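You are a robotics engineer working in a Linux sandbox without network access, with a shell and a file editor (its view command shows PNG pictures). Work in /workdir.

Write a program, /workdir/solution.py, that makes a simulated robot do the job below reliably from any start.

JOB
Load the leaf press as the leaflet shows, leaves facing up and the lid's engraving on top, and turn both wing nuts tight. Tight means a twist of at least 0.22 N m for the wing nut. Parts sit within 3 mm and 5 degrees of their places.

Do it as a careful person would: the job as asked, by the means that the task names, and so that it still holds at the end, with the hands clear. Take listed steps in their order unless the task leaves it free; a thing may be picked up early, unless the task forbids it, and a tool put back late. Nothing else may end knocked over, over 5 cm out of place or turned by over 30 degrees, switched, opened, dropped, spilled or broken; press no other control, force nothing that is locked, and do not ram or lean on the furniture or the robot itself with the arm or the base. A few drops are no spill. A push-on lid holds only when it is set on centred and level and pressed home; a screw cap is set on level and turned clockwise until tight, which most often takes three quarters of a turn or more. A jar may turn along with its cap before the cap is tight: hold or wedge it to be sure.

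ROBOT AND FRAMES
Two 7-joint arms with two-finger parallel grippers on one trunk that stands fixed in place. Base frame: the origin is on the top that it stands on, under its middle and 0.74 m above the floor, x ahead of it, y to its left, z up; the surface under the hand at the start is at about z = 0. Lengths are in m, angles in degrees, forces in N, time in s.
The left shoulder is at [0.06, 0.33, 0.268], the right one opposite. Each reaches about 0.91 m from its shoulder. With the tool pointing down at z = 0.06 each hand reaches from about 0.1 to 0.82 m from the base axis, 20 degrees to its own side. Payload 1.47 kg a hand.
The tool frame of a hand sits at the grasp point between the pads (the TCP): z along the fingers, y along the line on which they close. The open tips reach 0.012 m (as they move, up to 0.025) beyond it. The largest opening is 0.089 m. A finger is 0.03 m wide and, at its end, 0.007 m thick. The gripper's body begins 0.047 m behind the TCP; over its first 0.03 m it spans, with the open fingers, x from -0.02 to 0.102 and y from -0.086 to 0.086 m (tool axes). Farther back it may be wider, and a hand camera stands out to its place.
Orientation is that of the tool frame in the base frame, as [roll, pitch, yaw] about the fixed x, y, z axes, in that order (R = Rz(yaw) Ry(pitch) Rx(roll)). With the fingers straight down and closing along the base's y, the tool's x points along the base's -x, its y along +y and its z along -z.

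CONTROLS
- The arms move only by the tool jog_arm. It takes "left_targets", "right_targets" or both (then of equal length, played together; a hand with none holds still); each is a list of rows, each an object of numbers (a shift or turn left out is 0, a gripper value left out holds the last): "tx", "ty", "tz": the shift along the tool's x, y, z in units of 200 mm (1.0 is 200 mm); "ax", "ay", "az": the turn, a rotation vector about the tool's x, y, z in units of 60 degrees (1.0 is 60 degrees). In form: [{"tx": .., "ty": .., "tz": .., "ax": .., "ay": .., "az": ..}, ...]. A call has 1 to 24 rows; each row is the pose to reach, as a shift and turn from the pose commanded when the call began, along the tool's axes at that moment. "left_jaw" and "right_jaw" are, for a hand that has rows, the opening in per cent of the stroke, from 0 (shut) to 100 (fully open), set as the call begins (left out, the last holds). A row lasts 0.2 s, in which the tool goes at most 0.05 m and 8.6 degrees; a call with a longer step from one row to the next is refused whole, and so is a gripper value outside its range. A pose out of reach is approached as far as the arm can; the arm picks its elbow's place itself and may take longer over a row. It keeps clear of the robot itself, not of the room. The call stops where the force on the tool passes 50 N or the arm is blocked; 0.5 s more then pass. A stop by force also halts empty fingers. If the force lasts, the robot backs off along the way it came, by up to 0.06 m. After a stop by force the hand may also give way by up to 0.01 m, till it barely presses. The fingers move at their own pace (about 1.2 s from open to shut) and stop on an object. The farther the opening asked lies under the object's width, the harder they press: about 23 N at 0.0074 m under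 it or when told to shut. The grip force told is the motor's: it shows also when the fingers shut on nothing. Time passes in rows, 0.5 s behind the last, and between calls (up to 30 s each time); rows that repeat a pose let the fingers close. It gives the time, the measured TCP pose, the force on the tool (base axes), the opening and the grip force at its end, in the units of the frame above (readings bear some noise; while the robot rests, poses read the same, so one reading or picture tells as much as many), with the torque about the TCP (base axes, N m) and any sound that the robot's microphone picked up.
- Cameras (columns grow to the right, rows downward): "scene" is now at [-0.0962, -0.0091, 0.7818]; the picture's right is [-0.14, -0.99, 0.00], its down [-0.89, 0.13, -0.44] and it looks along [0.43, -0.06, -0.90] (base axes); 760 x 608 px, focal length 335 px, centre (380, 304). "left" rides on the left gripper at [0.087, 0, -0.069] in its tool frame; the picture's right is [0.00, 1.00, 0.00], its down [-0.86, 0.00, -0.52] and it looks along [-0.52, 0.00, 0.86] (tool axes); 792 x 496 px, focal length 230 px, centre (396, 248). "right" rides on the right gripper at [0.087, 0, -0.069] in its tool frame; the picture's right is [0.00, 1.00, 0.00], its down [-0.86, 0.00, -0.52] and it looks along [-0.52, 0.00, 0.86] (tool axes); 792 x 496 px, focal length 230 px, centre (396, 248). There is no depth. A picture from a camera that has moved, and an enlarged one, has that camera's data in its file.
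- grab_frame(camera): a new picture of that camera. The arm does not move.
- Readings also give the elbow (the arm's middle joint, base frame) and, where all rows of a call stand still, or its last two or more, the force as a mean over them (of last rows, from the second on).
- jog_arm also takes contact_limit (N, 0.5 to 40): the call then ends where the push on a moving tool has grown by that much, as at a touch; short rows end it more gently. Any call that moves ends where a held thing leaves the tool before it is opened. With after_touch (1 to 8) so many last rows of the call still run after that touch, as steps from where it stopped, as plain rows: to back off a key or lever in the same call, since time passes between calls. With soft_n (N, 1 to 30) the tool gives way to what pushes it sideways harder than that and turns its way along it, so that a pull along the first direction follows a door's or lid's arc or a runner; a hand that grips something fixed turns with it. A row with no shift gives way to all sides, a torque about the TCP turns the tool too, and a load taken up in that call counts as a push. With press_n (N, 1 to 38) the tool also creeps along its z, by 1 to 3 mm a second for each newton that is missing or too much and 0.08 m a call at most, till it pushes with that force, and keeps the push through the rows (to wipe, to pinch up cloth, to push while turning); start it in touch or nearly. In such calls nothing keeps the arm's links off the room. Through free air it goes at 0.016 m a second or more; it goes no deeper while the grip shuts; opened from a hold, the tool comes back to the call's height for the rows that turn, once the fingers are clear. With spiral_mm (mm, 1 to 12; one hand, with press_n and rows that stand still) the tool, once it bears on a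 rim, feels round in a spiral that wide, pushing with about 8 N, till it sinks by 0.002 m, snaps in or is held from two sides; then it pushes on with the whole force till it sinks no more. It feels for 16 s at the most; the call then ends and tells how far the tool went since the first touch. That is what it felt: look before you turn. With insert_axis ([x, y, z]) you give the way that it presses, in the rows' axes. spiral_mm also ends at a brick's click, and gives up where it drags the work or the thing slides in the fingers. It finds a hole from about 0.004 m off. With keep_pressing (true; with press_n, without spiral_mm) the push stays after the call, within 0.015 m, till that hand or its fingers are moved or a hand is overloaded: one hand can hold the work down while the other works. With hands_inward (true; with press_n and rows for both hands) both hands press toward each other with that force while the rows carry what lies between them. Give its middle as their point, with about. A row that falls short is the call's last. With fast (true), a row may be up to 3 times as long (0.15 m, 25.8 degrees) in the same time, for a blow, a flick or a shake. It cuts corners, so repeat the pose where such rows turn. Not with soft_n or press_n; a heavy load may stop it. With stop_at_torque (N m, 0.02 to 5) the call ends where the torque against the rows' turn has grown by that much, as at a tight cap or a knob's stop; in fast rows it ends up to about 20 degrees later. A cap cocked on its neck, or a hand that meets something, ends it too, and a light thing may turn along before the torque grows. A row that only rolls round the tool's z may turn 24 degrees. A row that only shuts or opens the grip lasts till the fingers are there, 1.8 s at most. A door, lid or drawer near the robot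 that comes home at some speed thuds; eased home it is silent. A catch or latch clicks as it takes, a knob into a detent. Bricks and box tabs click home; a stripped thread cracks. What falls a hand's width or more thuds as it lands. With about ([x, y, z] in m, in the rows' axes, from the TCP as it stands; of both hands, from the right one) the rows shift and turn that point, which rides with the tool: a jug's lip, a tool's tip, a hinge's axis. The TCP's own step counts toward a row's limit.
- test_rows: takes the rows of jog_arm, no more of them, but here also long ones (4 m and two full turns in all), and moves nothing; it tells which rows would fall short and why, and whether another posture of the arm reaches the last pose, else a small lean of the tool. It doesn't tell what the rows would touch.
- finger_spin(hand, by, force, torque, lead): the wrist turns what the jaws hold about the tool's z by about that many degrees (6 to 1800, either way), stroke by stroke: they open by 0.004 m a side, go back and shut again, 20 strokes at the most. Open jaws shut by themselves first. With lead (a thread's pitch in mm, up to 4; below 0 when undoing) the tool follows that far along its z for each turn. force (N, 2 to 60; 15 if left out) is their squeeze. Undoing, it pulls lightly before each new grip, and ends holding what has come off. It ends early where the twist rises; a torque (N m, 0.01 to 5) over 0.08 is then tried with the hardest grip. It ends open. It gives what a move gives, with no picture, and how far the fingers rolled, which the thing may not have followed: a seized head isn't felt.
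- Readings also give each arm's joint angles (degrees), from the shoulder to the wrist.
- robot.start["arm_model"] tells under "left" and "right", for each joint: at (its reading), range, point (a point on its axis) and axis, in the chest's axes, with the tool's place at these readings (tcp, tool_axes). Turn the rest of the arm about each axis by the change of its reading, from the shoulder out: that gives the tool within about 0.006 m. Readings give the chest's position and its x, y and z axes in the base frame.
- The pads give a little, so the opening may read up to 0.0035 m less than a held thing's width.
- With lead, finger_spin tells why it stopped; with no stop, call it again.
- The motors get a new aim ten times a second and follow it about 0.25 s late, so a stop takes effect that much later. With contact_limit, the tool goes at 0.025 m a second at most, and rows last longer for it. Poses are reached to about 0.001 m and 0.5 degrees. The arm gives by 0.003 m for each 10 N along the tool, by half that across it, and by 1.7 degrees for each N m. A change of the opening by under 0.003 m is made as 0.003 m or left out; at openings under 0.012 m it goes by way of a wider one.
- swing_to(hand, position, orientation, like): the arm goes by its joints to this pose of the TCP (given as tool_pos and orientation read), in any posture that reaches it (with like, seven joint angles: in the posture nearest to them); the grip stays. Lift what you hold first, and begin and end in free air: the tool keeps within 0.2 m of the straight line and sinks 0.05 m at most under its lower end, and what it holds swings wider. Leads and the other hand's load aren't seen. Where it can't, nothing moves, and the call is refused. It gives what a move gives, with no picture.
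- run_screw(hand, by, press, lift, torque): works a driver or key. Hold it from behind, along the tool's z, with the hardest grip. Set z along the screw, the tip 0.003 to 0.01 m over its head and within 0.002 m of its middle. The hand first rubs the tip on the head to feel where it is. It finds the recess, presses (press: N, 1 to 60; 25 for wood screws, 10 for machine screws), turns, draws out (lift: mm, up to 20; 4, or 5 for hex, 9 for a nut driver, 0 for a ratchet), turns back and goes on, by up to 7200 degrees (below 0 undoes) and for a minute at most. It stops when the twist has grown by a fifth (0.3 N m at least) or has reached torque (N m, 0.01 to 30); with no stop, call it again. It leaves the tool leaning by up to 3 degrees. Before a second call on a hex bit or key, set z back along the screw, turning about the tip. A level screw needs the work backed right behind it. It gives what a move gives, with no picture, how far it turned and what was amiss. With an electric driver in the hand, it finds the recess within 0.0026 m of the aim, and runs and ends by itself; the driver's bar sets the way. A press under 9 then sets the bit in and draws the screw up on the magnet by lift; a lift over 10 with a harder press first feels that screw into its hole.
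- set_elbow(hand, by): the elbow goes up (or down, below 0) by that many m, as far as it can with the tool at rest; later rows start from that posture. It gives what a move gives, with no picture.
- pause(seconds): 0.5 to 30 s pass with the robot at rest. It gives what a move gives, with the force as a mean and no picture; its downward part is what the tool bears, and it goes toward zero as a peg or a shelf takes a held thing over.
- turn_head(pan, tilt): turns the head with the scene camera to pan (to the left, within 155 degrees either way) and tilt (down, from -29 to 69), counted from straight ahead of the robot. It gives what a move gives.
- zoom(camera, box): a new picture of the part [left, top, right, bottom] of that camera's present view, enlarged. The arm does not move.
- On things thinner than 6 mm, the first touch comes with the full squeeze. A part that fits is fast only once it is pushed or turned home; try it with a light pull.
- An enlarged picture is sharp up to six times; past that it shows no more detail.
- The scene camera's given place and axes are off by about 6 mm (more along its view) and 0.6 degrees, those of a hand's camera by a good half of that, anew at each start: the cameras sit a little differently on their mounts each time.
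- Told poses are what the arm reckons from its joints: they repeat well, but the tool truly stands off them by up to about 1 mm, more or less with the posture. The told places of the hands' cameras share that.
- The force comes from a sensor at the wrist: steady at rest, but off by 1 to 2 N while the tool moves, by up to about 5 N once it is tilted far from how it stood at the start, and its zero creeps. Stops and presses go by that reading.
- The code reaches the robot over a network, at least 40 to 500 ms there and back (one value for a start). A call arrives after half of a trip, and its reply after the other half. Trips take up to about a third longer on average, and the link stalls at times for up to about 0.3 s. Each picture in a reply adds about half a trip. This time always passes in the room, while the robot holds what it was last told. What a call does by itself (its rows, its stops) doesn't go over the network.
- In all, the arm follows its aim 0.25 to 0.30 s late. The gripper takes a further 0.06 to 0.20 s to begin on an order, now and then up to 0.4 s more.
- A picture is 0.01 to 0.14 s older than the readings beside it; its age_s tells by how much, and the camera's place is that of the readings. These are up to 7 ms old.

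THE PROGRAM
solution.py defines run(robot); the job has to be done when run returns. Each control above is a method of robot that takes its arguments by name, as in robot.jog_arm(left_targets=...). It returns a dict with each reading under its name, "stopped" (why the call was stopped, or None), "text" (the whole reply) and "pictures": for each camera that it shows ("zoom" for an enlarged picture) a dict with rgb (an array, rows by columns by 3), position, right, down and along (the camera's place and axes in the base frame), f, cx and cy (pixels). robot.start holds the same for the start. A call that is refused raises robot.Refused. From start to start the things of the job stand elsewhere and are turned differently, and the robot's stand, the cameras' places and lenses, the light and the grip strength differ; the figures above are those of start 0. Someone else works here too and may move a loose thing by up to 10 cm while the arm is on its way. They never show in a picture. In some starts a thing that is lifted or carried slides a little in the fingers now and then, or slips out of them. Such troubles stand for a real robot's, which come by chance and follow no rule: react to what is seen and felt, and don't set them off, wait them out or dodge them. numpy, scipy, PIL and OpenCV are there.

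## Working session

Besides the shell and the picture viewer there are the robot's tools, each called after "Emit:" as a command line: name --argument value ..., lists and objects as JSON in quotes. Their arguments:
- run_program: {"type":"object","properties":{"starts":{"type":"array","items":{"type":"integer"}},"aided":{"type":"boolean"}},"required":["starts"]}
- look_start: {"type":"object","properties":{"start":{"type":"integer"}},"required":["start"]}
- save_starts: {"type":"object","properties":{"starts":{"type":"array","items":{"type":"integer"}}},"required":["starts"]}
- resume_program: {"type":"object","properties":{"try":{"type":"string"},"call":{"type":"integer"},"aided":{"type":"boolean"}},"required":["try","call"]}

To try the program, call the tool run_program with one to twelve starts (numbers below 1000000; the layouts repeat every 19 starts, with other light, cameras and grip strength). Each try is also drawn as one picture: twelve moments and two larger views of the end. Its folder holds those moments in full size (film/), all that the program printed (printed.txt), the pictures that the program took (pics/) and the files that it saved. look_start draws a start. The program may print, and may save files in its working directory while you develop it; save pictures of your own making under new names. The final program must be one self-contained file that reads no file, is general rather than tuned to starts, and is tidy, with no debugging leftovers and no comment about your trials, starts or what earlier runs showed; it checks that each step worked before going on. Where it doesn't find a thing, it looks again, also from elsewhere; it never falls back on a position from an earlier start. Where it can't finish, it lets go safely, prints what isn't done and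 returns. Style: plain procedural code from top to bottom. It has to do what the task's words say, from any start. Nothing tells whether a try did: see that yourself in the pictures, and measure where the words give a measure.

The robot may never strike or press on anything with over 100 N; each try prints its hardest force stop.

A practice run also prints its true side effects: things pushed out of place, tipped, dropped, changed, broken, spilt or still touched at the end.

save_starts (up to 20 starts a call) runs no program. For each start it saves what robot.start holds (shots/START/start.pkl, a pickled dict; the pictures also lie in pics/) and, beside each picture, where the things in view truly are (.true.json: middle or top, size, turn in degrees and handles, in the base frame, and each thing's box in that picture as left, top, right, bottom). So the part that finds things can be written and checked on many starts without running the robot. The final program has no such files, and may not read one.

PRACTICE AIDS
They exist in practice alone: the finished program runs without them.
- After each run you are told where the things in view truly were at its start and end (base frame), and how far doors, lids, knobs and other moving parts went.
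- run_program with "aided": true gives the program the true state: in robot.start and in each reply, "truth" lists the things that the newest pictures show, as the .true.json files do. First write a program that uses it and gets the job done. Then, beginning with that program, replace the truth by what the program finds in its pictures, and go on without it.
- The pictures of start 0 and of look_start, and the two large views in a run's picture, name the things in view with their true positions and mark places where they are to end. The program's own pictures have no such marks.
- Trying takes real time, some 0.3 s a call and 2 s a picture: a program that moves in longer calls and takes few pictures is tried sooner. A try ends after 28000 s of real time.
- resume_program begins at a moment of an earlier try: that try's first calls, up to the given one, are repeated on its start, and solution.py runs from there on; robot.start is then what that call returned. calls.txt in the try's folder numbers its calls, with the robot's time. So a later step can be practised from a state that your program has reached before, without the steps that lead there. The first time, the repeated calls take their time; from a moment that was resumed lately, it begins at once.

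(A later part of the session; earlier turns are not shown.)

```bash
cd /workdir/my; cat parts/g_move.py parts/h_stock.py
```

```text
# ---------------------------------------------------------------- moving the arms

class Trouble(Exception):
    """A step didn't work out."""


def control(name, **arguments):
    try:
        reply = getattr(state["robot"], name)(**arguments)
    except state["robot"].Refused as refusal:
        raise Trouble(f"{name} was refused: {refusal}") from None
    state.update((key, value) for key, value in reply.items() if key.startswith(tuple(SIDE)))
    return reply


def pointing_down(at, yaw, tilt=0, roll=0):
    """A tool pose. Its camera side faces away from the yaw's direction, and a tilt raises that side."""
    return {"at": np.array(at, float), "axes": turn("z", yaw) @ turn("y", 180 + tilt) @ turn("x", roll)}


def yaw_of(pose):
    return heading(pose["axes"][:, 1]) - 90


def offset(pose, shift):
    return dict(pose, at=pose["at"] + shift)


def backed_off(pose, distance):
    return offset(pose, -distance * pose["axes"][:, 2])


def from_shoulder(hand, at):
    """Distance and bearing of a place from the hand's shoulder, seen from above."""
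    way = at[:2] - SHOULDER[hand]
    return np.hypot(*way), heading(way)


def wrist_angle(hand, pose):
    """About where the arm's last joint stands at a pose, in the usual posture."""
    return SIDE[hand] * wrap(yaw_of(pose) - from_shoulder(hand, pose["at"])[1] - 180)


def path(hand, goals, stride=0.04, angle=7.5):
    """Poses through the goals. The wrist turns the way that its joint allows; near the shoulder the way curves round it."""
    start, wrist, poses = tool(hand), state[hand + "_joint angles"][6], []
    for goal in goals:
        ends = np.array([[*from_shoulder(hand, pose["at"]), pose["at"][2]] for pose in (start, goal)])
        spin = wrap(yaw_of(goal) - yaw_of(start))
        wrist += SIDE[hand] * (spin - ends[1, 1] + ends[0, 1])
        if abs(wrist) > 180:
            spin, wrist = spin - SIDE[hand] * np.sign(wrist) * 360, wrap(wrist)
        lean = Rotation.from_matrix(start["axes"].T @ turn("z", -spin) @ goal["axes"]).as_rotvec()
        curved = ends[:, 0].min() < 0.3
        length = np.linalg.norm((ends[1] - ends[0]) * [1, np.radians(ends[:, 0].max()), 1] if curved else goal["at"] - start["at"])
        if length < 0.001 and abs(spin) + np.degrees(np.linalg.norm(lean)) < 0.5 and goal is not goals[-1]:
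            continue
        rolls = length < 0.002 and np.linalg.norm(lean) < 0.01 and goal["axes"][2, 2] < -0.9998
        count = int(max(length / stride, np.hypot(spin, np.degrees(np.linalg.norm(lean))) / (max(angle, 18) if rolls else angle))) + 1
        for part in np.arange(1, count + 1) / count:
            radius, bearing, height = ends[0] + part * (ends[1] - ends[0])
            at = np.r_[SHOULDER[hand], height] + turn("z", bearing)[:, 0] * radius if curved else start["at"] + part * (goal["at"] - start["at"])
            poses.append({"at": at, "axes": turn("z", part * spin) @ start["axes"] @ Rotation.from_rotvec(part * lean).as_matrix()})
        start = goal
    return poses


def rows(hand, poses):
    start, last, result = tool(hand), np.zeros(3), []
    for pose in poses:
        spin = Rotation.from_matrix(start["axes"].T @ pose["axes"]).as_rotvec(degrees=True)
        last = min(spin, spin * (1 - 360 / max(np.linalg.norm(spin), 1)), key=lambda way: np.linalg.norm(way - last))
        result.append(dict(zip(("tx", "ty", "tz", "ax", "ay", "az"), np.r_[to_local(start, pose["at"]) / 0.2, last / 60].tolist())))
    return {hand + "_targets": result}


def jog(hand, poses, opening=None, **options):
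    """Plays the poses as rows and tells why they were stopped, if they were."""
    if opening is not None:
        options[hand + "_jaw"] = float(np.clip(100 * opening / FULL_OPENING, 0, 100))
    return control("jog_arm", **rows(hand, poses), **options)["stopped"]


def reachable(hand, goals):
    poses = path(hand, goals, 0.2, 45)
    return len(poses) <= 24 and "every row is in reach" in control("test_rows", **rows(hand, poses))["text"]


def move(hand, goals, opening=None):
    for way in (goals, goals[-1:]):
        poses = path(hand, way) + goals[-1:] * 2
        for part in np.array_split(poses, (len(poses) + 23) // 24):
            stop = jog(hand, part, opening)
            if stop:
                raise Trouble(f"the {hand} arm was stopped: {stop}")
        if np.linalg.norm(tool(hand)["at"] - goals[-1]["at"]) < 0.004:
            return
    raise Trouble(f"the {hand} arm fell short")


def route(hand, goal, height=CARRY_HEIGHT, start=None):
    """Goals that lead up, across and down to a pose. Wide turns are made well short of the leaflet."""
    start = start or tool(hand)
    above = [offset(pose, UP * max(height - pose["at"][2], 0)) for pose in (start, goal)]
    turning = abs(wrap(yaw_of(goal) - yaw_of(start))) > 25
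    drawn_back = [offset(pose, [min(state["turning_line"] - pose["at"][0], 0), 0, 0]) for pose in above] if turning else []
    return [above[0], *drawn_back, above[1], goal]


def travel(hand, goal, opening=None, height=CARRY_HEIGHT):
    goals = route(hand, goal, height)
    if goals[0]["at"][2] > tool(hand)["at"][2] + 0.003:
        move(hand, goals[:1])
    move(hand, goals[1:], opening)


def align(hand, pose, tolerance=0.00035):
    """Corrects the small error with which a pose is reached."""
    for _ in range(5):
        here = tool(hand)
        if np.hypot(*(here["at"] - pose["at"])[:2]) < tolerance and abs(wrap(yaw_of(here) - yaw_of(pose))) < 600 * tolerance:
            return
        jog(hand, path(hand, [pose]) + [pose] * 4)


def feel(hand, shift, limit, stride=0.001):
    """Moves straight on by shift, in short rows, till the push grows by limit. Tells whether it touched."""
    start = tool(hand)
    count = min(int(np.linalg.norm(shift) / stride) + 1, 24)
    return bool(jog(hand, [offset(start, shift * part / count) for part in range(1, count + 1)], contact_limit=limit))


def set_jaws(hand, opening):
    jog(hand, [tool(hand)], opening)
    return state[hand + "_opening"]


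def park(hand):
    """Takes the hand aside, high up, and puts the arm into its usual posture."""
    pose = pointing_down([0.3, 0.42, 0.34] if hand == "left" else [0.2, -0.68, 0.34], 90 * SIDE[hand])
    if np.linalg.norm(tool(hand)["at"] - pose["at"]) < 0.01:
        return
    try:
        travel(hand, pose, height=0.15)
    except Trouble:
        if tool(hand)["at"][2] < CARRY_HEIGHT - 0.005:
            raise
    like = [-SIDE[hand] * from_shoulder(hand, pose["at"])[1], -10, 0, 130, 0, 60, wrist_angle(hand, pose)]
    control("swing_to", hand=hand, position=pose["at"].tolist(), like=[float(angle) for angle in like],
            orientation=Rotation.from_matrix(pose["axes"]).as_euler("xyz", degrees=True).tolist())


def other_than(hand):
    return "left" if hand == "right" else "right"


def use(hand):
    """Gets the other hand out of the way, and this one out of a posture with its wrist flipped over."""
    park(other_than(hand))
    if state[hand + "_joint angles"][5] < 0:
        park(hand)
    return hand


def hands_for(at):
    """The hands that may reach a place, the better one first. Close to its shoulder an arm is cramped."""
    distance = {hand: from_shoulder(hand, at)[0] for hand in SIDE}
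    hands = sorted(SIDE, key=lambda hand: distance[hand] if distance[hand] > 0.2 else 0.7)
    return hands[:1] + [hand for hand in hands[1:] if distance[hand] < 0.76]


# ---------------------------------------------------------------- room for the gripper

def fingertip(opening):
    """How far the fingertips reach beyond the TCP at an opening."""
    return np.interp(opening, [0, 0.013, 0.022, 0.036, 0.053, 0.071, 0.089], [0.0243, 0.0252, 0.0253, 0.0245, 0.0223, 0.0185, 0.0125])


def floor_height(points):
    on_board = np.all(np.abs(to_local(state["board"], points)[..., :2]) < (BOARD_WIDTH / 2, BOARD_LENGTH / 2), -1)
    return on_board * BOARD_TOP


def riser_places():
    return from_local(state["board"], [(x, y, RISER_TOP - BOARD_TOP) for x in (-0.098, 0, 0.098) for y in (-0.212, 0.212)])


def bolt_tips(press):
    return from_local(press, [(end * BOLT_SPACING / 2, 0, BOLT_HEIGHT - THICK["base"]) for end in (-1, 1)])


def top_points(thing):
    """Points on what a thing shows from above. A plate's or washer's place is the middle of its top face."""
    if thing["kind"] == "nut":
        return from_local(thing, NUT[:, :3])
    if thing["kind"] == "washer":
        spots = grid(np.zeros(3), WASHER_SIZE / 2, WASHER_SIZE / 8).reshape(-1, 3)
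        return from_local(thing, spots[np.linalg.norm(spots, axis=1) <= WASHER_SIZE / 2])
    points = from_local(thing, grid(np.zeros(3), (LENGTH / 2, WIDTH / 2), 0.0045).reshape(-1, 3))
    if thing["kind"] == "base":
        return np.r_[points + UP * state["stack"], grid(np.zeros(3), 0.003, 0.003).reshape(-1, 3) + bolt_tips(thing)[0],
                     grid(np.zeros(3), 0.003, 0.003).reshape(-1, 3) + bolt_tips(thing)[1]]
    return points


def obstacles(near, without=None):
    """Points on all that stands about a place: things, risers, pegs, the leaflet, the robot's feet and the floor."""
    board, leaflet = state["board"], state["leaflet"]
    parts = [top_points(thing) for thing in state["things"] if thing is not without]
    bar = grid(np.zeros(3), (0.02, 0.005), 0.005).reshape(-1, 3) @ board["axes"].T
    parts += [place + bar + end * board["axes"][:, 1] for place in riser_places() for end in (-0.045, 0.045)]
    parts += [grid(from_local(board, [-0.095, y, 0.009]), 0.005, 0.005).reshape(-1, 3) for y in (-0.026, 0.026)]
    parts.append(from_local(leaflet, [(0.364 * z, y, z) for z in np.arange(0, 0.27, 0.008) for y in np.arange(-0.5, 0.7, 0.01)]))
    parts += [np.r_[foot, z] + turn("z", angle)[:, 0] * radius for foot, radius, z in
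              ((SHOULDER["left"], 0.045, 0.3), (SHOULDER["right"], 0.045, 0.3), ((0, 0), 0.03, 0.7)) for angle in range(0, 360, 15)]
    for floor in (grid(near * [1, 1, 0], 0.06, 0.002).reshape(-1, 3), grid(near * [1, 1, 0], 0.16, 0.02).reshape(-1, 3)):
        parts.append(floor + np.outer(floor_height(floor), UP))
    points = np.vstack(parts)
    return points[np.hypot(*(points - near)[:, :2].T) < 0.3]


def room(pose, points, opening, width=0.0, margin=0.002):
    """How much farther the gripper could go along its z (below 0: it is too deep) while closing from opening to width."""
    x, y, z = to_local(pose, points).T
    y, tip = np.abs(y), fingertip(width)
    boxes = [(-0.015, 0.015, width / 2, opening / 2 + thick, tip - rise) for thick, rise in ((0.007, 0), (0.011, 0.018), (0.016, 0.042), (0.03, 0.052))]
    boxes += [(-0.025, 0.025, 0, opening / 2 + 0.04, -0.044), (-0.04, 0.105, 0, 0.05, -0.044), (-0.055, 0.125, 0, 0.055, -0.075)]
    return min(np.min(z[(x > back - margin) & (x < front + margin) & (y > inner - margin) & (y < outer + margin)], initial=1) - end
               for back, front, inner, outer, end in boxes)


# ---------------------------------------------------------------- looking

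def photo(hand, box=None):
    """A picture from a hand's camera, or of a part of its view, once the arm has settled."""
    if state.get("settled") != (hand, state[hand + "_joint angles"]):
        control("pause", seconds=0.8)
        state["settled"] = (hand, state[hand + "_joint angles"])
    reply = control("grab_frame", camera=hand) if box is None else control("zoom", camera=hand, box=[float(edge) for edge in box])
    return make_view(hand, *reply["pictures"].values())


def view_from(hand, pose):
    """What the hand's camera would be at a pose of the tool."""
    axes, f, centre = state["lens"][hand]
    return {"hand": hand, "f": f, "centre": centre, "told_at": from_local(pose, state["camera"][hand]), "told_axes": pose["axes"] @ axes}


def close_up(hand, point, half):
    """An enlarged picture of the level square that reaches half (m) to either side of a point."""
    view = view_from(hand, tool(hand))
    corners, centre = project(view, grid(point, half, half).reshape(-1, 3)), view["centre"]
    size = centre * np.clip(np.max(np.ptp(corners, axis=0) / centre) / 2, 1 / 6, 1)
    middle = np.clip((corners.min(0) + corners.max(0)) / 2, size, 2 * centre - size)
    return photo(hand, np.r_[middle - size, middle + size])


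def shows(view, points):
    """Whether all the points lie in the picture and clear of the fingers."""
    right, down = (project(view, points) - view["centre"]).T
    return np.abs(right).max() < view["centre"][0] and -view["centre"][1] < down.min() and down.max() < 0.15 * view["f"]


def with_eye_at(hand, eye, yaw):
    pose = pointing_down(eye, yaw)
    return offset(pose, -pose["axes"] @ state["camera"][hand])


def go_to_first(hand, poses, opening=None):
    """Travels to the first of these poses that is clear and in reach."""
    tried = 0
    for pose in poses:
        if from_shoulder(hand, pose["at"])[0] > 0.22 and room(pose, obstacles(pose["at"]), FULL_OPENING, margin=0.01) > 0.015:
            if reachable(hand, route(hand, pose)):
                return travel(hand, pose, opening)
            tried += 1
            if tried > 25:
                break
    raise Trouble(f"the {hand} hand can't get where it would look from")


def look_down_on(hand, point, height, behind=0.0, avoid=(), yaws=range(0, 360, 30), whole=None):
    """Brings the camera as nearly over a point as it can, or so far past it, away from the places to avoid and with the whole in view."""
    options, yaw_now = [], yaw_of(tool(hand))
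    for yaw in yaws:
        for shift in grid(np.zeros(3), 0.5 * height, height / 8).reshape(-1, 3):
            eye = point + UP * height + shift - behind * turn("z", yaw)[:, 0]
            pose = with_eye_at(hand, eye, yaw)
            ahead = (point - eye) @ pose["axes"][:, 0] / height
            if -0.55 < ahead < 0.06 and all(np.linalg.norm(eye - other) > 0.36 * height for other in avoid):
                cut_off = whole is not None and not shows(view_from(hand, pose), whole)
                options.append((np.linalg.norm(shift) + 0.0002 * (abs(wrist_angle(hand, pose)) + abs(wrap(yaw - yaw_now))) + cut_off, pose))
    go_to_first(hand, [pose for _, pose in sorted(options, key=lambda option: option[0])])


# ---------------------------------------------------------------- where things are

def loose(kind):
    return [thing for thing in state["things"] if thing["kind"] == kind]


def forget(thing):
    state["things"] = [other for other in state["things"] if other is not thing]


def lost(thing):
    forget(thing)
    return Trouble(f"the {thing['kind']} isn't where it was")


def level(at, axes):
    return {"at": np.array(at, float), "axes": turn("z", heading(axes[:, 0]))}


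def lean_of(thing):
    return np.degrees(np.arccos(np.clip(thing["axes"][2, 2], -1, 1)))


def stack_top():
    return offset(loose("base")[0], UP * state["stack"])


def gap_to(plate, point):
    """How far a point lies outside a plate, seen from above."""
    return np.linalg.norm(np.maximum(np.abs(to_local(level(plate["at"], plate["axes"]), point)[:2]) - (LENGTH / 2, WIDTH / 2), 0))


def overviews():
    """Views of the whole table, from one place after another."""
    middle = state["board"]["at"][1] if "board" in state else -0.15
    for hand, x, y, z, yaw in (("right", 0.42, -0.04, 0.46, 180), ("left", 0.42, 0.12, 0.46, 180),
                               ("right", 0.27, 0.0, 0.42, -90), ("left", 0.24, 0.08, 0.42, 90), ("right", 0.36, -0.15, 0.42, 180)):
        pose = with_eye_at(use(hand), [x, middle + y, z], yaw)
        if reachable(hand, route(hand, pose)):
            travel(hand, pose, FULL_OPENING)
            views = [photo(hand)]
            width, height = 2 * views[0]["centre"]
            boxes = [np.array([left, top, left + 0.38, top + 0.38]) * [width, height, width, height] for left in (0.13, 0.49) for top in (0, 0.24)]
            yield views + [photo(hand, box) for box in boxes]


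def find_leaflet(views):
    """The line along which the leaflet stands: the nearest long white edge beyond the board."""
    best = (0.3, level(state["board"]["at"] * [1, 1, 0] + [0.17, 0, 0], np.eye(3)))
    for yaw in np.arange(-6, 6.1, 0.5):
        frame = level(state["board"]["at"] * [1, 1, 0] + [0.21, 0, 0], turn("z", yaw))
        points = from_local(frame, grid(np.zeros(3), (0.055, 0.12), 0.001))
        white = colour_masks(top_view(views, points))["plain"].mean(1)
        for index in range(10, len(white) - 6):
            score = white[index:index + 6].mean() - white[index - 10:index - 1].mean() - 0.004 * index
            if score > best[0]:
                best = (score, dict(frame, at=points[index, points.shape[1] // 2]))
    return best[1]


def on_ground(views, place):
    """Whether mostly board or wood lies round a place, short of the leaflet and off the robot's feet."""
    masks = colour_masks(top_view(views, grid(place, 0.034, 0.002)))
    ground = np.maximum(masks["teal"], 2 * masks["wood"]) > 0.5
    feet = [np.hypot(*(place[:2] - foot)) for foot in (*SHOULDER.values(), (0, 0))]
    return ground.mean() > 0.42 and min(feet) > 0.085 and to_local(state["leaflet"], place)[0] < -0.005


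def sightings(views, kind):
    """What may be a thing of this kind in views of the whole table, the likeliest first."""
    middle, half = state["board"]["at"] * [1, 1, 0] - [0.035, 0, 0], (0.24, 0.44)
    on_lid = [stack_top()] if state["top"] == "lid" and loose("base") else []
    if kind == "nut":
        found = find_nut_spots(views, middle + 0.012 * UP, half)
        found += [spot for lid in on_lid for spot in find_nut_spots(views, lid["at"] + 0.008 * UP, 0.1)
                  if gap_to(lid, spot["at"]) == 0 and np.linalg.norm(spot["at"] - lid["at"]) < 0.055]
        return sorted((spot for spot in found if on_ground(views, spot["at"])), key=lambda spot: -spot["score"])[:6]
    if kind == "washer":
        found = find_washers(views, middle + 0.02 * UP, half)
        found += [spot for lid in on_lid for spot in find_washers(views, lid["at"] + WASHER_THICK * UP, 0.1) if gap_to(lid, spot["at"]) == 0]
        return sorted((spot for spot in found if spot["score"] > 0.55 and on_ground(views, spot["at"])), key=lambda spot: -spot["score"])
    found = []
    for height in (0.022, 0.06):
        if height not in views[0]:
            views[0][height] = find_plates(views, middle + height * UP, half)
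        found += [plate for plate in views[0][height] if plate["kind"] == (state["top"] if kind == "base" else kind)
                  and to_local(state["leaflet"], plate["at"])[0] < 0]
    return [dict(plate, kind=kind) for plate in sorted(found, key=lambda plate: -plate["score"])]


def is_known(thing, eye):
    """Whether a sighting is only another look at something already noted."""
    def seen_at(point):
        return eye + (point - eye) * (thing["at"][2] - eye[2]) / (point[2] - eye[2])

    for other in state["things"]:
        distance = np.linalg.norm(seen_at(other["at"]) - thing["at"])
        if other["kind"] == thing["kind"] and distance < 0.02:
            return True
        if thing["kind"] in ("nut", "washer"):
            if other["kind"] == "washer" and distance < 0.017:
                return True
            if other["kind"] == "base" and min(np.linalg.norm(seen_at(tip - drop * UP) - thing["at"])
                                               for tip in bolt_tips(other) for drop in (0, 0.01, 0.02, 0.03)) < 0.017:
                return True
    return False


def take_stock():
    """Looks over the table till every part that is still needed has been found."""
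    def missing():
        return [kind for kind in dict.fromkeys(state["needed"]) if len(loose(kind)) < state["needed"].count(kind)]

    if not missing():
        return
    for views in overviews():
        state["board"] = find_board(views) or state["board"]
        if "seen" not in state["leaflet"]:
            state["leaflet"] = dict(find_leaflet(views), seen=True)
        for kind in missing():
            for thing in sightings(views, kind):
                if kind in missing() and not is_known(thing, camera(views[0])["at"]):
                    state["things"].append(thing)
                    try:
                        if kind in ("base", "nut"):
                            examine(use(hands_for(thing["at"])[0]), thing)
                    except Trouble:
                        forget(thing)
        if not missing():
            return
    raise Trouble("can't find: " + ", ".join(missing()))


def examine(hand, thing):
    """Measures a thing's pose from close by. A thing that isn't there is forgotten."""
    {"base": examine_press, "washer": examine_washer, "nut": examine_nut}.get(thing["kind"], examine_plate)(hand, thing)


def fit_plate(view, found, heights):
    """The exact pose of a plate found in a view, or None. Lying level at one of the heights is likelier than leaning."""
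    shape, eye, reaches = outline(LENGTH, WIDTH), camera(view)["at"], (0.009, 0.005, 0.003, 0.0015)

    def merit(plate):
        return plate["support"] + min(support(view, plate, shape[shape[:, 0] * end > 0], 0.0015) for end in (-1, 1))

    guesses = [dict(found, at=eye + (found["at"] - eye) * (height - eye[2]) / (found["at"][2] - eye[2])) for height in heights]
    best = max((fit_level([view], guess, shape, reaches) for guess in guesses), key=merit)
    free = fit_outline([view], found, shape, reaches, (0.02, 0.02, 0.015, 0.1, 0.1, 0.2))
    if (lean_of(free) > 2.5 or abs(free["at"][2] - best["at"][2]) > 0.003) and merit(free) > max(merit(best) + 0.2, 1.0):
        best = free
    state["dbg"] = merit(best)
    return {"at": best["at"], "axes": best["axes"]} if merit(best) > 0.75 else None


def plate_in_view(hand, plate, kind, heights, yaws=range(0, 360, 30)):
    """Looks at the place of a plate, from a second side if its edges are unclear, and returns its pose, or None."""
    whole, eyes = from_local(plate, [(x, y, 0) for x in (-0.108, 0.108) for y in (-0.04, 0.04)]), []
    for _ in range(2):
        look_down_on(hand, plate["at"], 0.23, 0.05, eyes, yaws, whole)
        view = close_up(hand, plate["at"], 0.13)
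        found = [seen for seen in find_plates([view], plate["at"], 0.16) if seen["kind"] == kind and np.linalg.norm(seen["at"] - plate["at"]) < 0.045]
        fitted = found and fit_plate(view, found[0], heights)
        if fitted or not found:
            return fitted or None
        eyes.append(camera(view)["at"])
    return None


def examine_plate(hand, plate):
    found = plate_in_view(hand, plate, plate["kind"], THICK[plate["kind"]] + np.array([0, BOARD_TOP, RISER_TOP]))
    if found is None:
        raise lost(plate)
    plate.update(found)


def examine_press(hand, press):
    """Finds the press by the outline of its top plate, and exactly by the tips of its free bolts."""
    heights, on_board = THICK["base"] + state["stack"] + np.array([0, BOARD_TOP]), floor_height(press["at"]) > 0
    yaws = [90 * SIDE[hand] + change for change in (0, -45, 45)] if on_board else range(0, 360, 30)
    top = plate_in_view(hand, dict(press, at=np.r_[press["at"][:2], heights[int(on_board)]]), state["top"], heights, yaws)
    if top is None:
        raise lost(press)
    if top["axes"][1, 0] < 0:
        top["axes"] = top["axes"] @ turn("z", 180)
    press.update(at=top["at"] - state["stack"] * top["axes"][:, 2], axes=top["axes"], seen_by=hand)
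    tips = bolt_tips(press)
    found = {end: find_bolt(close_up(hand, tips[end], 0.012), tips[end], 0.005) for end in (0, 1) if end not in state["nuts_on"]}
    seen = [end for end, tip in found.items() if tip is not None]
    if len(seen) < min(len(found), 1):
        raise lost(press)
    if len(seen) == 2:
        if abs(np.linalg.norm(found[1] - found[0]) - BOLT_SPACING) > 0.003:
            raise lost(press)
        press["axes"] = turn("z", heading(found[1] - found[0]) - heading(tips[1] - tips[0])) @ press["axes"]
    if seen:
        press["at"] = press["at"] + np.mean([found[end] - bolt_tips(press)[end] for end in seen], 0)


def washer_in_view(hand, place):
    """Looks straight down at a place and returns the pose of the washer there, or None."""
    look_down_on(hand, place, 0.17)
    views = [close_up(hand, place, 0.03)]
    found = [washer for washer in find_washers(views, place, 0.03) if washer["score"] > 0.45]
    if not found:
        return None
    rim = np.array([(WASHER_SIZE / 2 * x, WASHER_SIZE / 2 * y, 0, x, y, 0) for x, y, _ in (turn("z", angle)[:, 0] for angle in range(0, 360, 6))])
    found = fit_level(views, found[0], rim, (0.0015, 0.0008))
    return {"at": found["at"], "axes": np.eye(3)}


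def examine_washer(hand, washer):
    pegs = from_local(state["board"], [(-0.095, y, 0.009) for y in (-0.026, 0.026)])
    on_peg = np.hypot(*(pegs - washer["at"])[:, :2].T).min() < 0.012
    floor = stack_top()["at"][2] if washer["at"][2] > 0.045 else pegs[0, 2] if on_peg else floor_height(washer["at"])
    found = washer_in_view(hand, np.r_[washer["at"][:2], floor + WASHER_THICK])
    if found is None:
        raise lost(washer)
    washer.update(found)


def examine_nut(hand, nut):
    """Looks at a nut's place from three sides."""
    floors = floor_height(grid(nut["at"], 0.022, 0.022)) if nut["at"][2] < 0.045 else stack_top()["at"][2:]
    place, views = np.r_[nut["at"][:2], floors.mean() + 0.007], []
    for _ in range(3):
        look_down_on(hand, place, 0.25, avoid=[camera(view)["at"] for view in views])
        views.append(close_up(hand, place, 0.04))
    found = fit_nut(views, place, (floors.min(), floors.max()))
    taken = any(np.linalg.norm(other["at"] - found["at"]) < 0.012 for other in state["things"] if other is not nut)
    if taken or found["score"] < (48 if lean_of(found) < 30 else 76):
        raise lost(nut)
    nut.update(found)


def prepare(hand):
    """Balances the colours of a hand's camera and finds how it sits, from the plates on that hand's side."""
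    for eye in ((0.42, -0.19, 0.46), (0.42, -0.05, 0.46), (0.4, -0.3, 0.46)):
        pose = with_eye_at(use(hand), np.add(eye, (0, 0.15 if hand == "left" else 0, 0)), 180)
        if not reachable(hand, route(hand, pose)):
            continue
        travel(hand, pose, FULL_OPENING)
        view = photo(hand)
        balance_colours(view)
        board = find_board([view])
        if board is None:
            continue
        state.update(board=board, turning_line=board["at"][0] + 0.03, leaflet=level(board["at"] * [1, 1, 0] + [0.17, 0, 0], np.eye(3)))
        places = riser_places()[(SIDE[hand] + 1) // 2::2]
        plates = [dict(plate, at=np.r_[plate["at"][:2], RISER_TOP + THICK[plate["kind"]]])
                  for plate in find_plates([view], places[1] + 0.006 * UP, (0.17, 0.14))
                  if plate["kind"] != "base" and np.hypot(*(places - plate["at"])[:, :2].T).min() < 0.02]
        if len(plates) < 2:
            continue
        views = []
        for x, y, z, yaw in ((0.03, 0, 0.26, 180), (0.05, -0.1, 0.26, 90), (0.03, 0.07, 0.26, 25),
                             (0.03, -0.02, 0.14, 25), (0.07, 0.05, 0.14, 90), (0.03, -0.08, 0.14, 180)):
            travel(hand, pointing_down(np.r_[places[1, :2] + [x, y * SIDE[hand]], z], yaw * SIDE[hand]))
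            views.append(photo(hand))
        if calibrate(views, plates) > 0.3:
            return
    raise Trouble(f"can't find the board and its plates with the {hand} camera")
```

```bash
cd /workdir/my; cat parts/i_handle.py
```

```text
# ---------------------------------------------------------------- picking up and setting down

def first_in_reach(hand, options, tries=30):
    """The first option whose poses, one after the other, the arm can reach from where it is."""
    for option in options[:tries]:
        goals = []
        for pose in option["poses"]:
            goals += route(hand, pose, start=goals[-1] if goals else None)
        if reachable(hand, goals):
            return option
    return None


def by_cost(options):
    return sorted(options, key=lambda option: option["cost"])


def descend(hand, pose):
    """Comes down to just short of a pose, watching for a touch, and lines up there."""
    if jog(hand, path(hand, [backed_off(pose, 0.03), backed_off(pose, 0.006)]), contact_limit=6):
        raise Trouble(f"the {hand} hand met something on its way down")
    align(hand, backed_off(pose, 0.006), 0.001)


def hover_over(pose):
    above = backed_off(pose, 0.03)
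    return offset(above, UP * max(CARRY_HEIGHT - above["at"][2], 0))


def pick(hand, thing, grip):
    """Takes a thing. A grip tells the pose, the opening before, the width expected, the squeeze and whether the floor is close."""
    pose, way = grip["poses"][0], grip["poses"][0]["axes"][:, 2]
    travel(hand, hover_over(pose), grip["opening"])
    if thing["kind"] in THICK:
        top = offset(thing, UP * state["stack"] * (thing["kind"] == "base"))
        view, shape = photo(hand), outline(LENGTH, WIDTH)
        shape = shape[to_local(pose, from_local(top, shape[:, :3]))[:, 0] > 0]
        if support(view, fit_outline([view], top, shape, (0.003,), (0.002, 0.002, 0.001, 0.01, 0.01, 0.02)), shape, 0.002) < 0.3:
            raise Trouble(f"the {thing['kind']} has moved")
    descend(hand, pose)
    growth = fingertip(max(grip["squeeze"], 0.02)) - fingertip(grip["opening"])
    depth = (pose["at"] - tool(hand)["at"]) @ way
    if feel(hand, way * (depth + (growth + 0.002 if grip["on_floor"] else 0)), 3):
        short = (pose["at"] - tool(hand)["at"]) @ way
        if short > 0.002:
            raise Trouble(f"a finger came down on the {thing['kind']} or beside it")
        jog(hand, [backed_off(tool(hand), growth + 0.0008)] * 4)
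    state["held"] = {"hand": hand, "thing": thing, "back": tool(hand), "opening": grip["opening"]}
    set_jaws(hand, grip["squeeze"])
    if not (still_held() and grip["least"] < state[hand + "_opening"] < grip["width"] + 0.003):
        set_jaws(hand, grip["opening"])
        state["held"] = None
        raise Trouble(f"the fingers missed the {thing['kind']}")
    pose = tool(hand)
    state["held"].update(at=to_local(pose, thing["at"]) * [1, 0, 1], axes=pose["axes"].T @ thing["axes"])


def still_held():
    hand = state["held"]["hand"]
    if state[hand + "_gripper_force"] < 1.5:
        control("pause", seconds=0.6)  # soft felt may throw the fingers back for a moment
    return state[hand + "_gripper_force"] > 1 and state[hand + "_opening"] > 0.0015


def held_thing():
    """The held thing as it stands now."""
    held, pose = state["held"], tool(state["held"]["hand"])
    return dict(held["thing"], at=from_local(pose, held["at"]), axes=pose["axes"] @ held["axes"])


def tool_for(place):
    """The tool's pose that brings the held thing to a place."""
    axes = place["axes"] @ state["held"]["axes"].T
    return {"at": place["at"] - axes @ state["held"]["at"], "axes": axes}


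def carry(hand, pose, height=CARRY_HEIGHT):
    travel(hand, pose, height=height)
    if not still_held():
        raise Trouble(f"the {state['held']['thing']['kind']} slipped out")


def release(hand):
    held = state["held"]
    held["thing"].update(held_thing())
    set_jaws(hand, held["opening"])
    state["held"] = None
    move(hand, [backed_off(tool(hand), 0.03) if lean_of(tool(hand)) > 135 else offset(tool(hand), 0.05 * UP)])


def set_down(hand, pose, height=CARRY_HEIGHT):
    """Carries the held thing over a place, lowers it till it touches and lets go."""
    above = offset(pose, UP * max(height - pose["at"][2], 0.008))
    carry(hand, above, above["at"][2])
    if not jog(hand, path(hand, [offset(pose, 0.008 * UP)]), contact_limit=6):
        feel(hand, -0.014 * UP, 3)
    jog(hand, [offset(tool(hand), 0.0005 * UP)] * 2)
    release(hand)


def low_carry(hand, pose):
    """The least height at which the hand and what it holds pass over everything on the way to a pose."""
    start, thing = tool(hand), held_thing()
    load = to_local(start, top_points(thing))
    bottom = thing["at"][2] - THICK["base"] if thing["kind"] == "base" else top_points(thing)[:, 2].min()
    points = np.r_[obstacles(start["at"], state["held"]["thing"]), obstacles(pose["at"], state["held"]["thing"])]
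    points = points[(points[:, 2] < 0.1) & (to_local(state["leaflet"], points)[:, 0] < 0)]
    height = max(start["at"][2], pose["at"][2]) + 0.005
    for step in path(hand, route(hand, pose, height), 0.01, 5):
        local = to_local(step, points)[:, :2]
        under = np.all((local > load[:, :2].min(0) - 0.008) & (local < load[:, :2].max(0) + 0.008), 1)
        height = max(height, start["at"][2] + np.max(points[under, 2], initial=0) - bottom + 0.005,
                     step["at"][2] - room(step, points, state["held"]["opening"], margin=0.008) + 0.005)
    return height


def recover():
    """After a mishap: puts back what is still in the fingers, and gets the hands off the table."""
    held = state["held"]
    if held:
        try:
            if still_held():
                set_down(held["hand"], held["back"])
        except Trouble:
            if still_held():
                raise
    if state["held"]:
        forget(held["thing"])
        state["held"] = None
    for hand in SIDE:
        if tool(hand)["at"][2] < CARRY_HEIGHT - 0.005:
            set_jaws(hand, max(state[hand + "_opening"], 0.03))
            move(hand, [hover_over(tool(hand))])


def plate_grips(hand, plate):
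    """Grips across a plate's width that leave room for the gripper and the plate's near end in view."""
    kind, points, options = plate["kind"], obstacles(plate["at"], plate), []
    depth = THICK[kind] + {"base": -0.003, "felt": 0.0}.get(kind, 0.002)
    for flip in (0, 180):
        for along in (0, -0.02, 0.02, -0.04, 0.04):
            for tilt in (0, 12, 24, 34):
                axes = plate["axes"] @ turn("z", flip) @ turn("y", 180 + tilt)
                tips = from_local(plate, [along, 0, 0.008 * np.sin(np.radians(tilt)) - depth])
                pose = backed_off({"at": tips, "axes": axes}, fingertip(WIDTH))
                spare = room(pose, points, 0.068, WIDTH) - 0.0008
                pose = backed_off(pose, max(-spare, 0))
                end = max(to_local(pose, from_local(plate, [(-0.1, 0, -0.012), (0.1, 0, -0.012)])) - state["camera"][hand], key=lambda end: end[0])
                if depth + spare > 0.0035 and (kind == "base" or end[0] < 0.17 * end[2]):
                    options.append({"poses": [pose], "opening": 0.068, "width": WIDTH, "least": 0.044,
                                    "squeeze": 0.049 if kind == "felt" else 0.051, "on_floor": spare < 0.001,
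                                    "cost": abs(along) / 0.02 + tilt / 10 + abs(wrist_angle(hand, pose)) / 150 - min(spare, 0) / 0.002})
    return by_cost(options)


def nut_grip(hand, nut, points, yaw, tilt, roll, shift):
    """The deepest grip on a nut with the tool turned so, or None if the nut wouldn't stay between the pads."""
    pose = pointing_down(nut["at"], yaw, tilt, roll)
    x, y, z = to_local(pose, top_points(nut)).T
    width = np.ptp(y)
    opening = width + 0.011
    pose["at"] = from_local(pose, [shift, (y.max() + y.min()) / 2, z.max() + 0.001 - fingertip(width)])
    spare = room(pose, points, opening, width - 0.002, 0.0015) - 0.0004
    pose = backed_off(pose, max(-spare, 0))
    local = to_local(pose, top_points(nut))
    near = local[(np.abs(local[:, 0]) < 0.016) & (local[:, 2] < fingertip(width) + 0.002)]
    local = local[(np.abs(local[:, 0]) < 0.0135) & (local[:, 2] < fingertip(width) - 0.0018)]
    if len(local) < 30 or np.ptp(local[:, 1]) < max(0.9 * width, np.ptp(near[:, 1]) - 0.0008):
        return None
    sides = local[local[:, 1] > local[:, 1].max() - 0.0007], local[local[:, 1] < local[:, 1].min() + 0.0007]
    bite = min(fingertip(width) - side[:, 2].min() for side in sides)
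    slant = np.degrees(np.arctan2(np.linalg.norm((sides[0][:, None] - sides[1])[..., ::2], axis=2).min(), np.ptp(local[:, 1])))
    if slant > 24:
        return None
    askew = np.degrees(np.arccos(min(np.abs(pose["axes"][:, 1] @ nut["axes"]).max(), 1)))
    rolls = 1.5 * (lean_of(nut) < 105) * abs(pose["axes"][:, 1] @ nut["axes"][:, 0])
    return {"poses": [pose], "opening": opening, "width": width + 0.002, "least": 0.0025, "squeeze": 0.0, "on_floor": spare < 0.002,
            "cost": slant / 16 + askew / 20 + rolls - min(bite, 0.005) / 0.002 + (abs(tilt) + abs(roll)) / 25 + abs(wrist_angle(hand, pose)) / 300}


def pinches(nut, points):
    """Grips of the left hand on the wing tips of a nut that lies on them, with the camera on the wings' side."""
    yaw = heading(nut["axes"][:, 0]) + 90
    yaw += 180 * (turn("z", yaw)[:, 0] @ nut["axes"][:, 2] > 0)
    grips = [nut_grip("left", nut, points, yaw, 0, roll, shift) for shift in (0.0095, 0.007) for roll in (0, -12, 12)]
    return by_cost([dict(grip, least=0.031) for grip in grips if grip and grip["width"] > 0.033])


def tip_over(hand, nut):
    """With the fingertips astride its hub, tips a nut that would roll onto its wings. False if there is no room for that."""
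    yaw, floor = heading(nut["axes"][:, 2]), top_points(nut)[:, 2].min()
    outward, points = turn("z", yaw)[:, 0], obstacles(nut["at"], nut)
    start = np.r_[nut["at"][:2], floor + 0.012 + fingertip(0.02)] + 0.0165 * outward
    stroke = 0.009 * (0.9 * outward - UP)
    poses = [pointing_down(start, yaw + flip) for flip in (180, 0)]
    option = first_in_reach(hand, [{"poses": [pose]} for pose in poses
                                   if min(room(pose, points, 0.02, 0.02), room(offset(pose, stroke), points, 0.02, 0.02)) > 0])
    if option is None:
        return False
    travel(hand, hover_over(option["poses"][0]), 0.02)
    descend(hand, option["poses"][0])
    feel(hand, start - tool(hand)["at"], 3, 0.003)
    feel(hand, stroke, 3)
    move(hand, [hover_over(tool(hand))])
    return True


def move_nut(nut, keep_clear):
    """Lays a nut on a free spot of the board, turned so that it is easy to stand up from there."""
    points, span = obstacles(nut["at"], nut), heading(nut["axes"][:, 0])
    for hand in hands_for(nut["at"]):
        grips = [nut_grip(hand, nut, points, span + change, tilt, roll, shift) for change in range(0, 360, 15)
                 for tilt, roll in ((0, 0), (18, 0), (-10, 0), (0, 15), (0, -15), (30, 0)) for shift in (0, -0.005, 0.005, -0.009, 0.009)]
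        grips = by_cost([dict(grip, cost=grip["cost"] + state["random"].uniform(0, 0.3)) for grip in grips if grip])
        grip = grips and first_in_reach(use(hand), grips, 60)
        if grip:
            break
    else:
        raise Trouble("neither hand can get at a wing nut")
    pick(hand, nut, grip)
    points = np.r_[obstacles(state["board"]["at"], nut), keep_clear]
    spots = from_local(state["board"], grid(np.zeros(3), (0.12, 0.2), 0.01).reshape(-1, 3))
    clear = KDTree(points[points[:, 2] > 0.012, :2]).query(spots[:, :2])[0]
    rise, options = nut["at"][2] - top_points(nut)[:, 2].min(), []
    too_far = np.maximum(np.hypot(*(spots[:, :2] - SHOULDER["left"]).T) - 0.62, 0)
    for spot in spots[np.argsort(0.05 * np.linalg.norm(spots - state["board"]["at"], axis=1) + too_far - np.minimum(clear, 0.06))[:60:4]]:
        points = np.r_[obstacles(spot, nut), keep_clear]
        for wings in range(0, 360, 30):
            place = dict(nut, at=spot + rise * UP, axes=turn("z", wings - heading(nut["axes"][:, 2])) @ nut["axes"])
            pose = tool_for(place)
            if room(offset(pose, 0.009 * UP), points, grip["opening"], margin=0.006) > 0:
                later = room(pointing_down(spot + 0.03 * UP, wings + 180), points, 0.046, margin=0.01) > 0
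                options.append({"poses": [pose], "cost": len(options) / 60 + abs(wrap(wings + 60)) / 180 + 2 * (not later)})
    option = first_in_reach(hand, by_cost(options))
    if option is None:
        raise Trouble("there is no room to lay a wing nut down")
    set_down(hand, option["poses"][0], low_carry(hand, option["poses"][0]))
```

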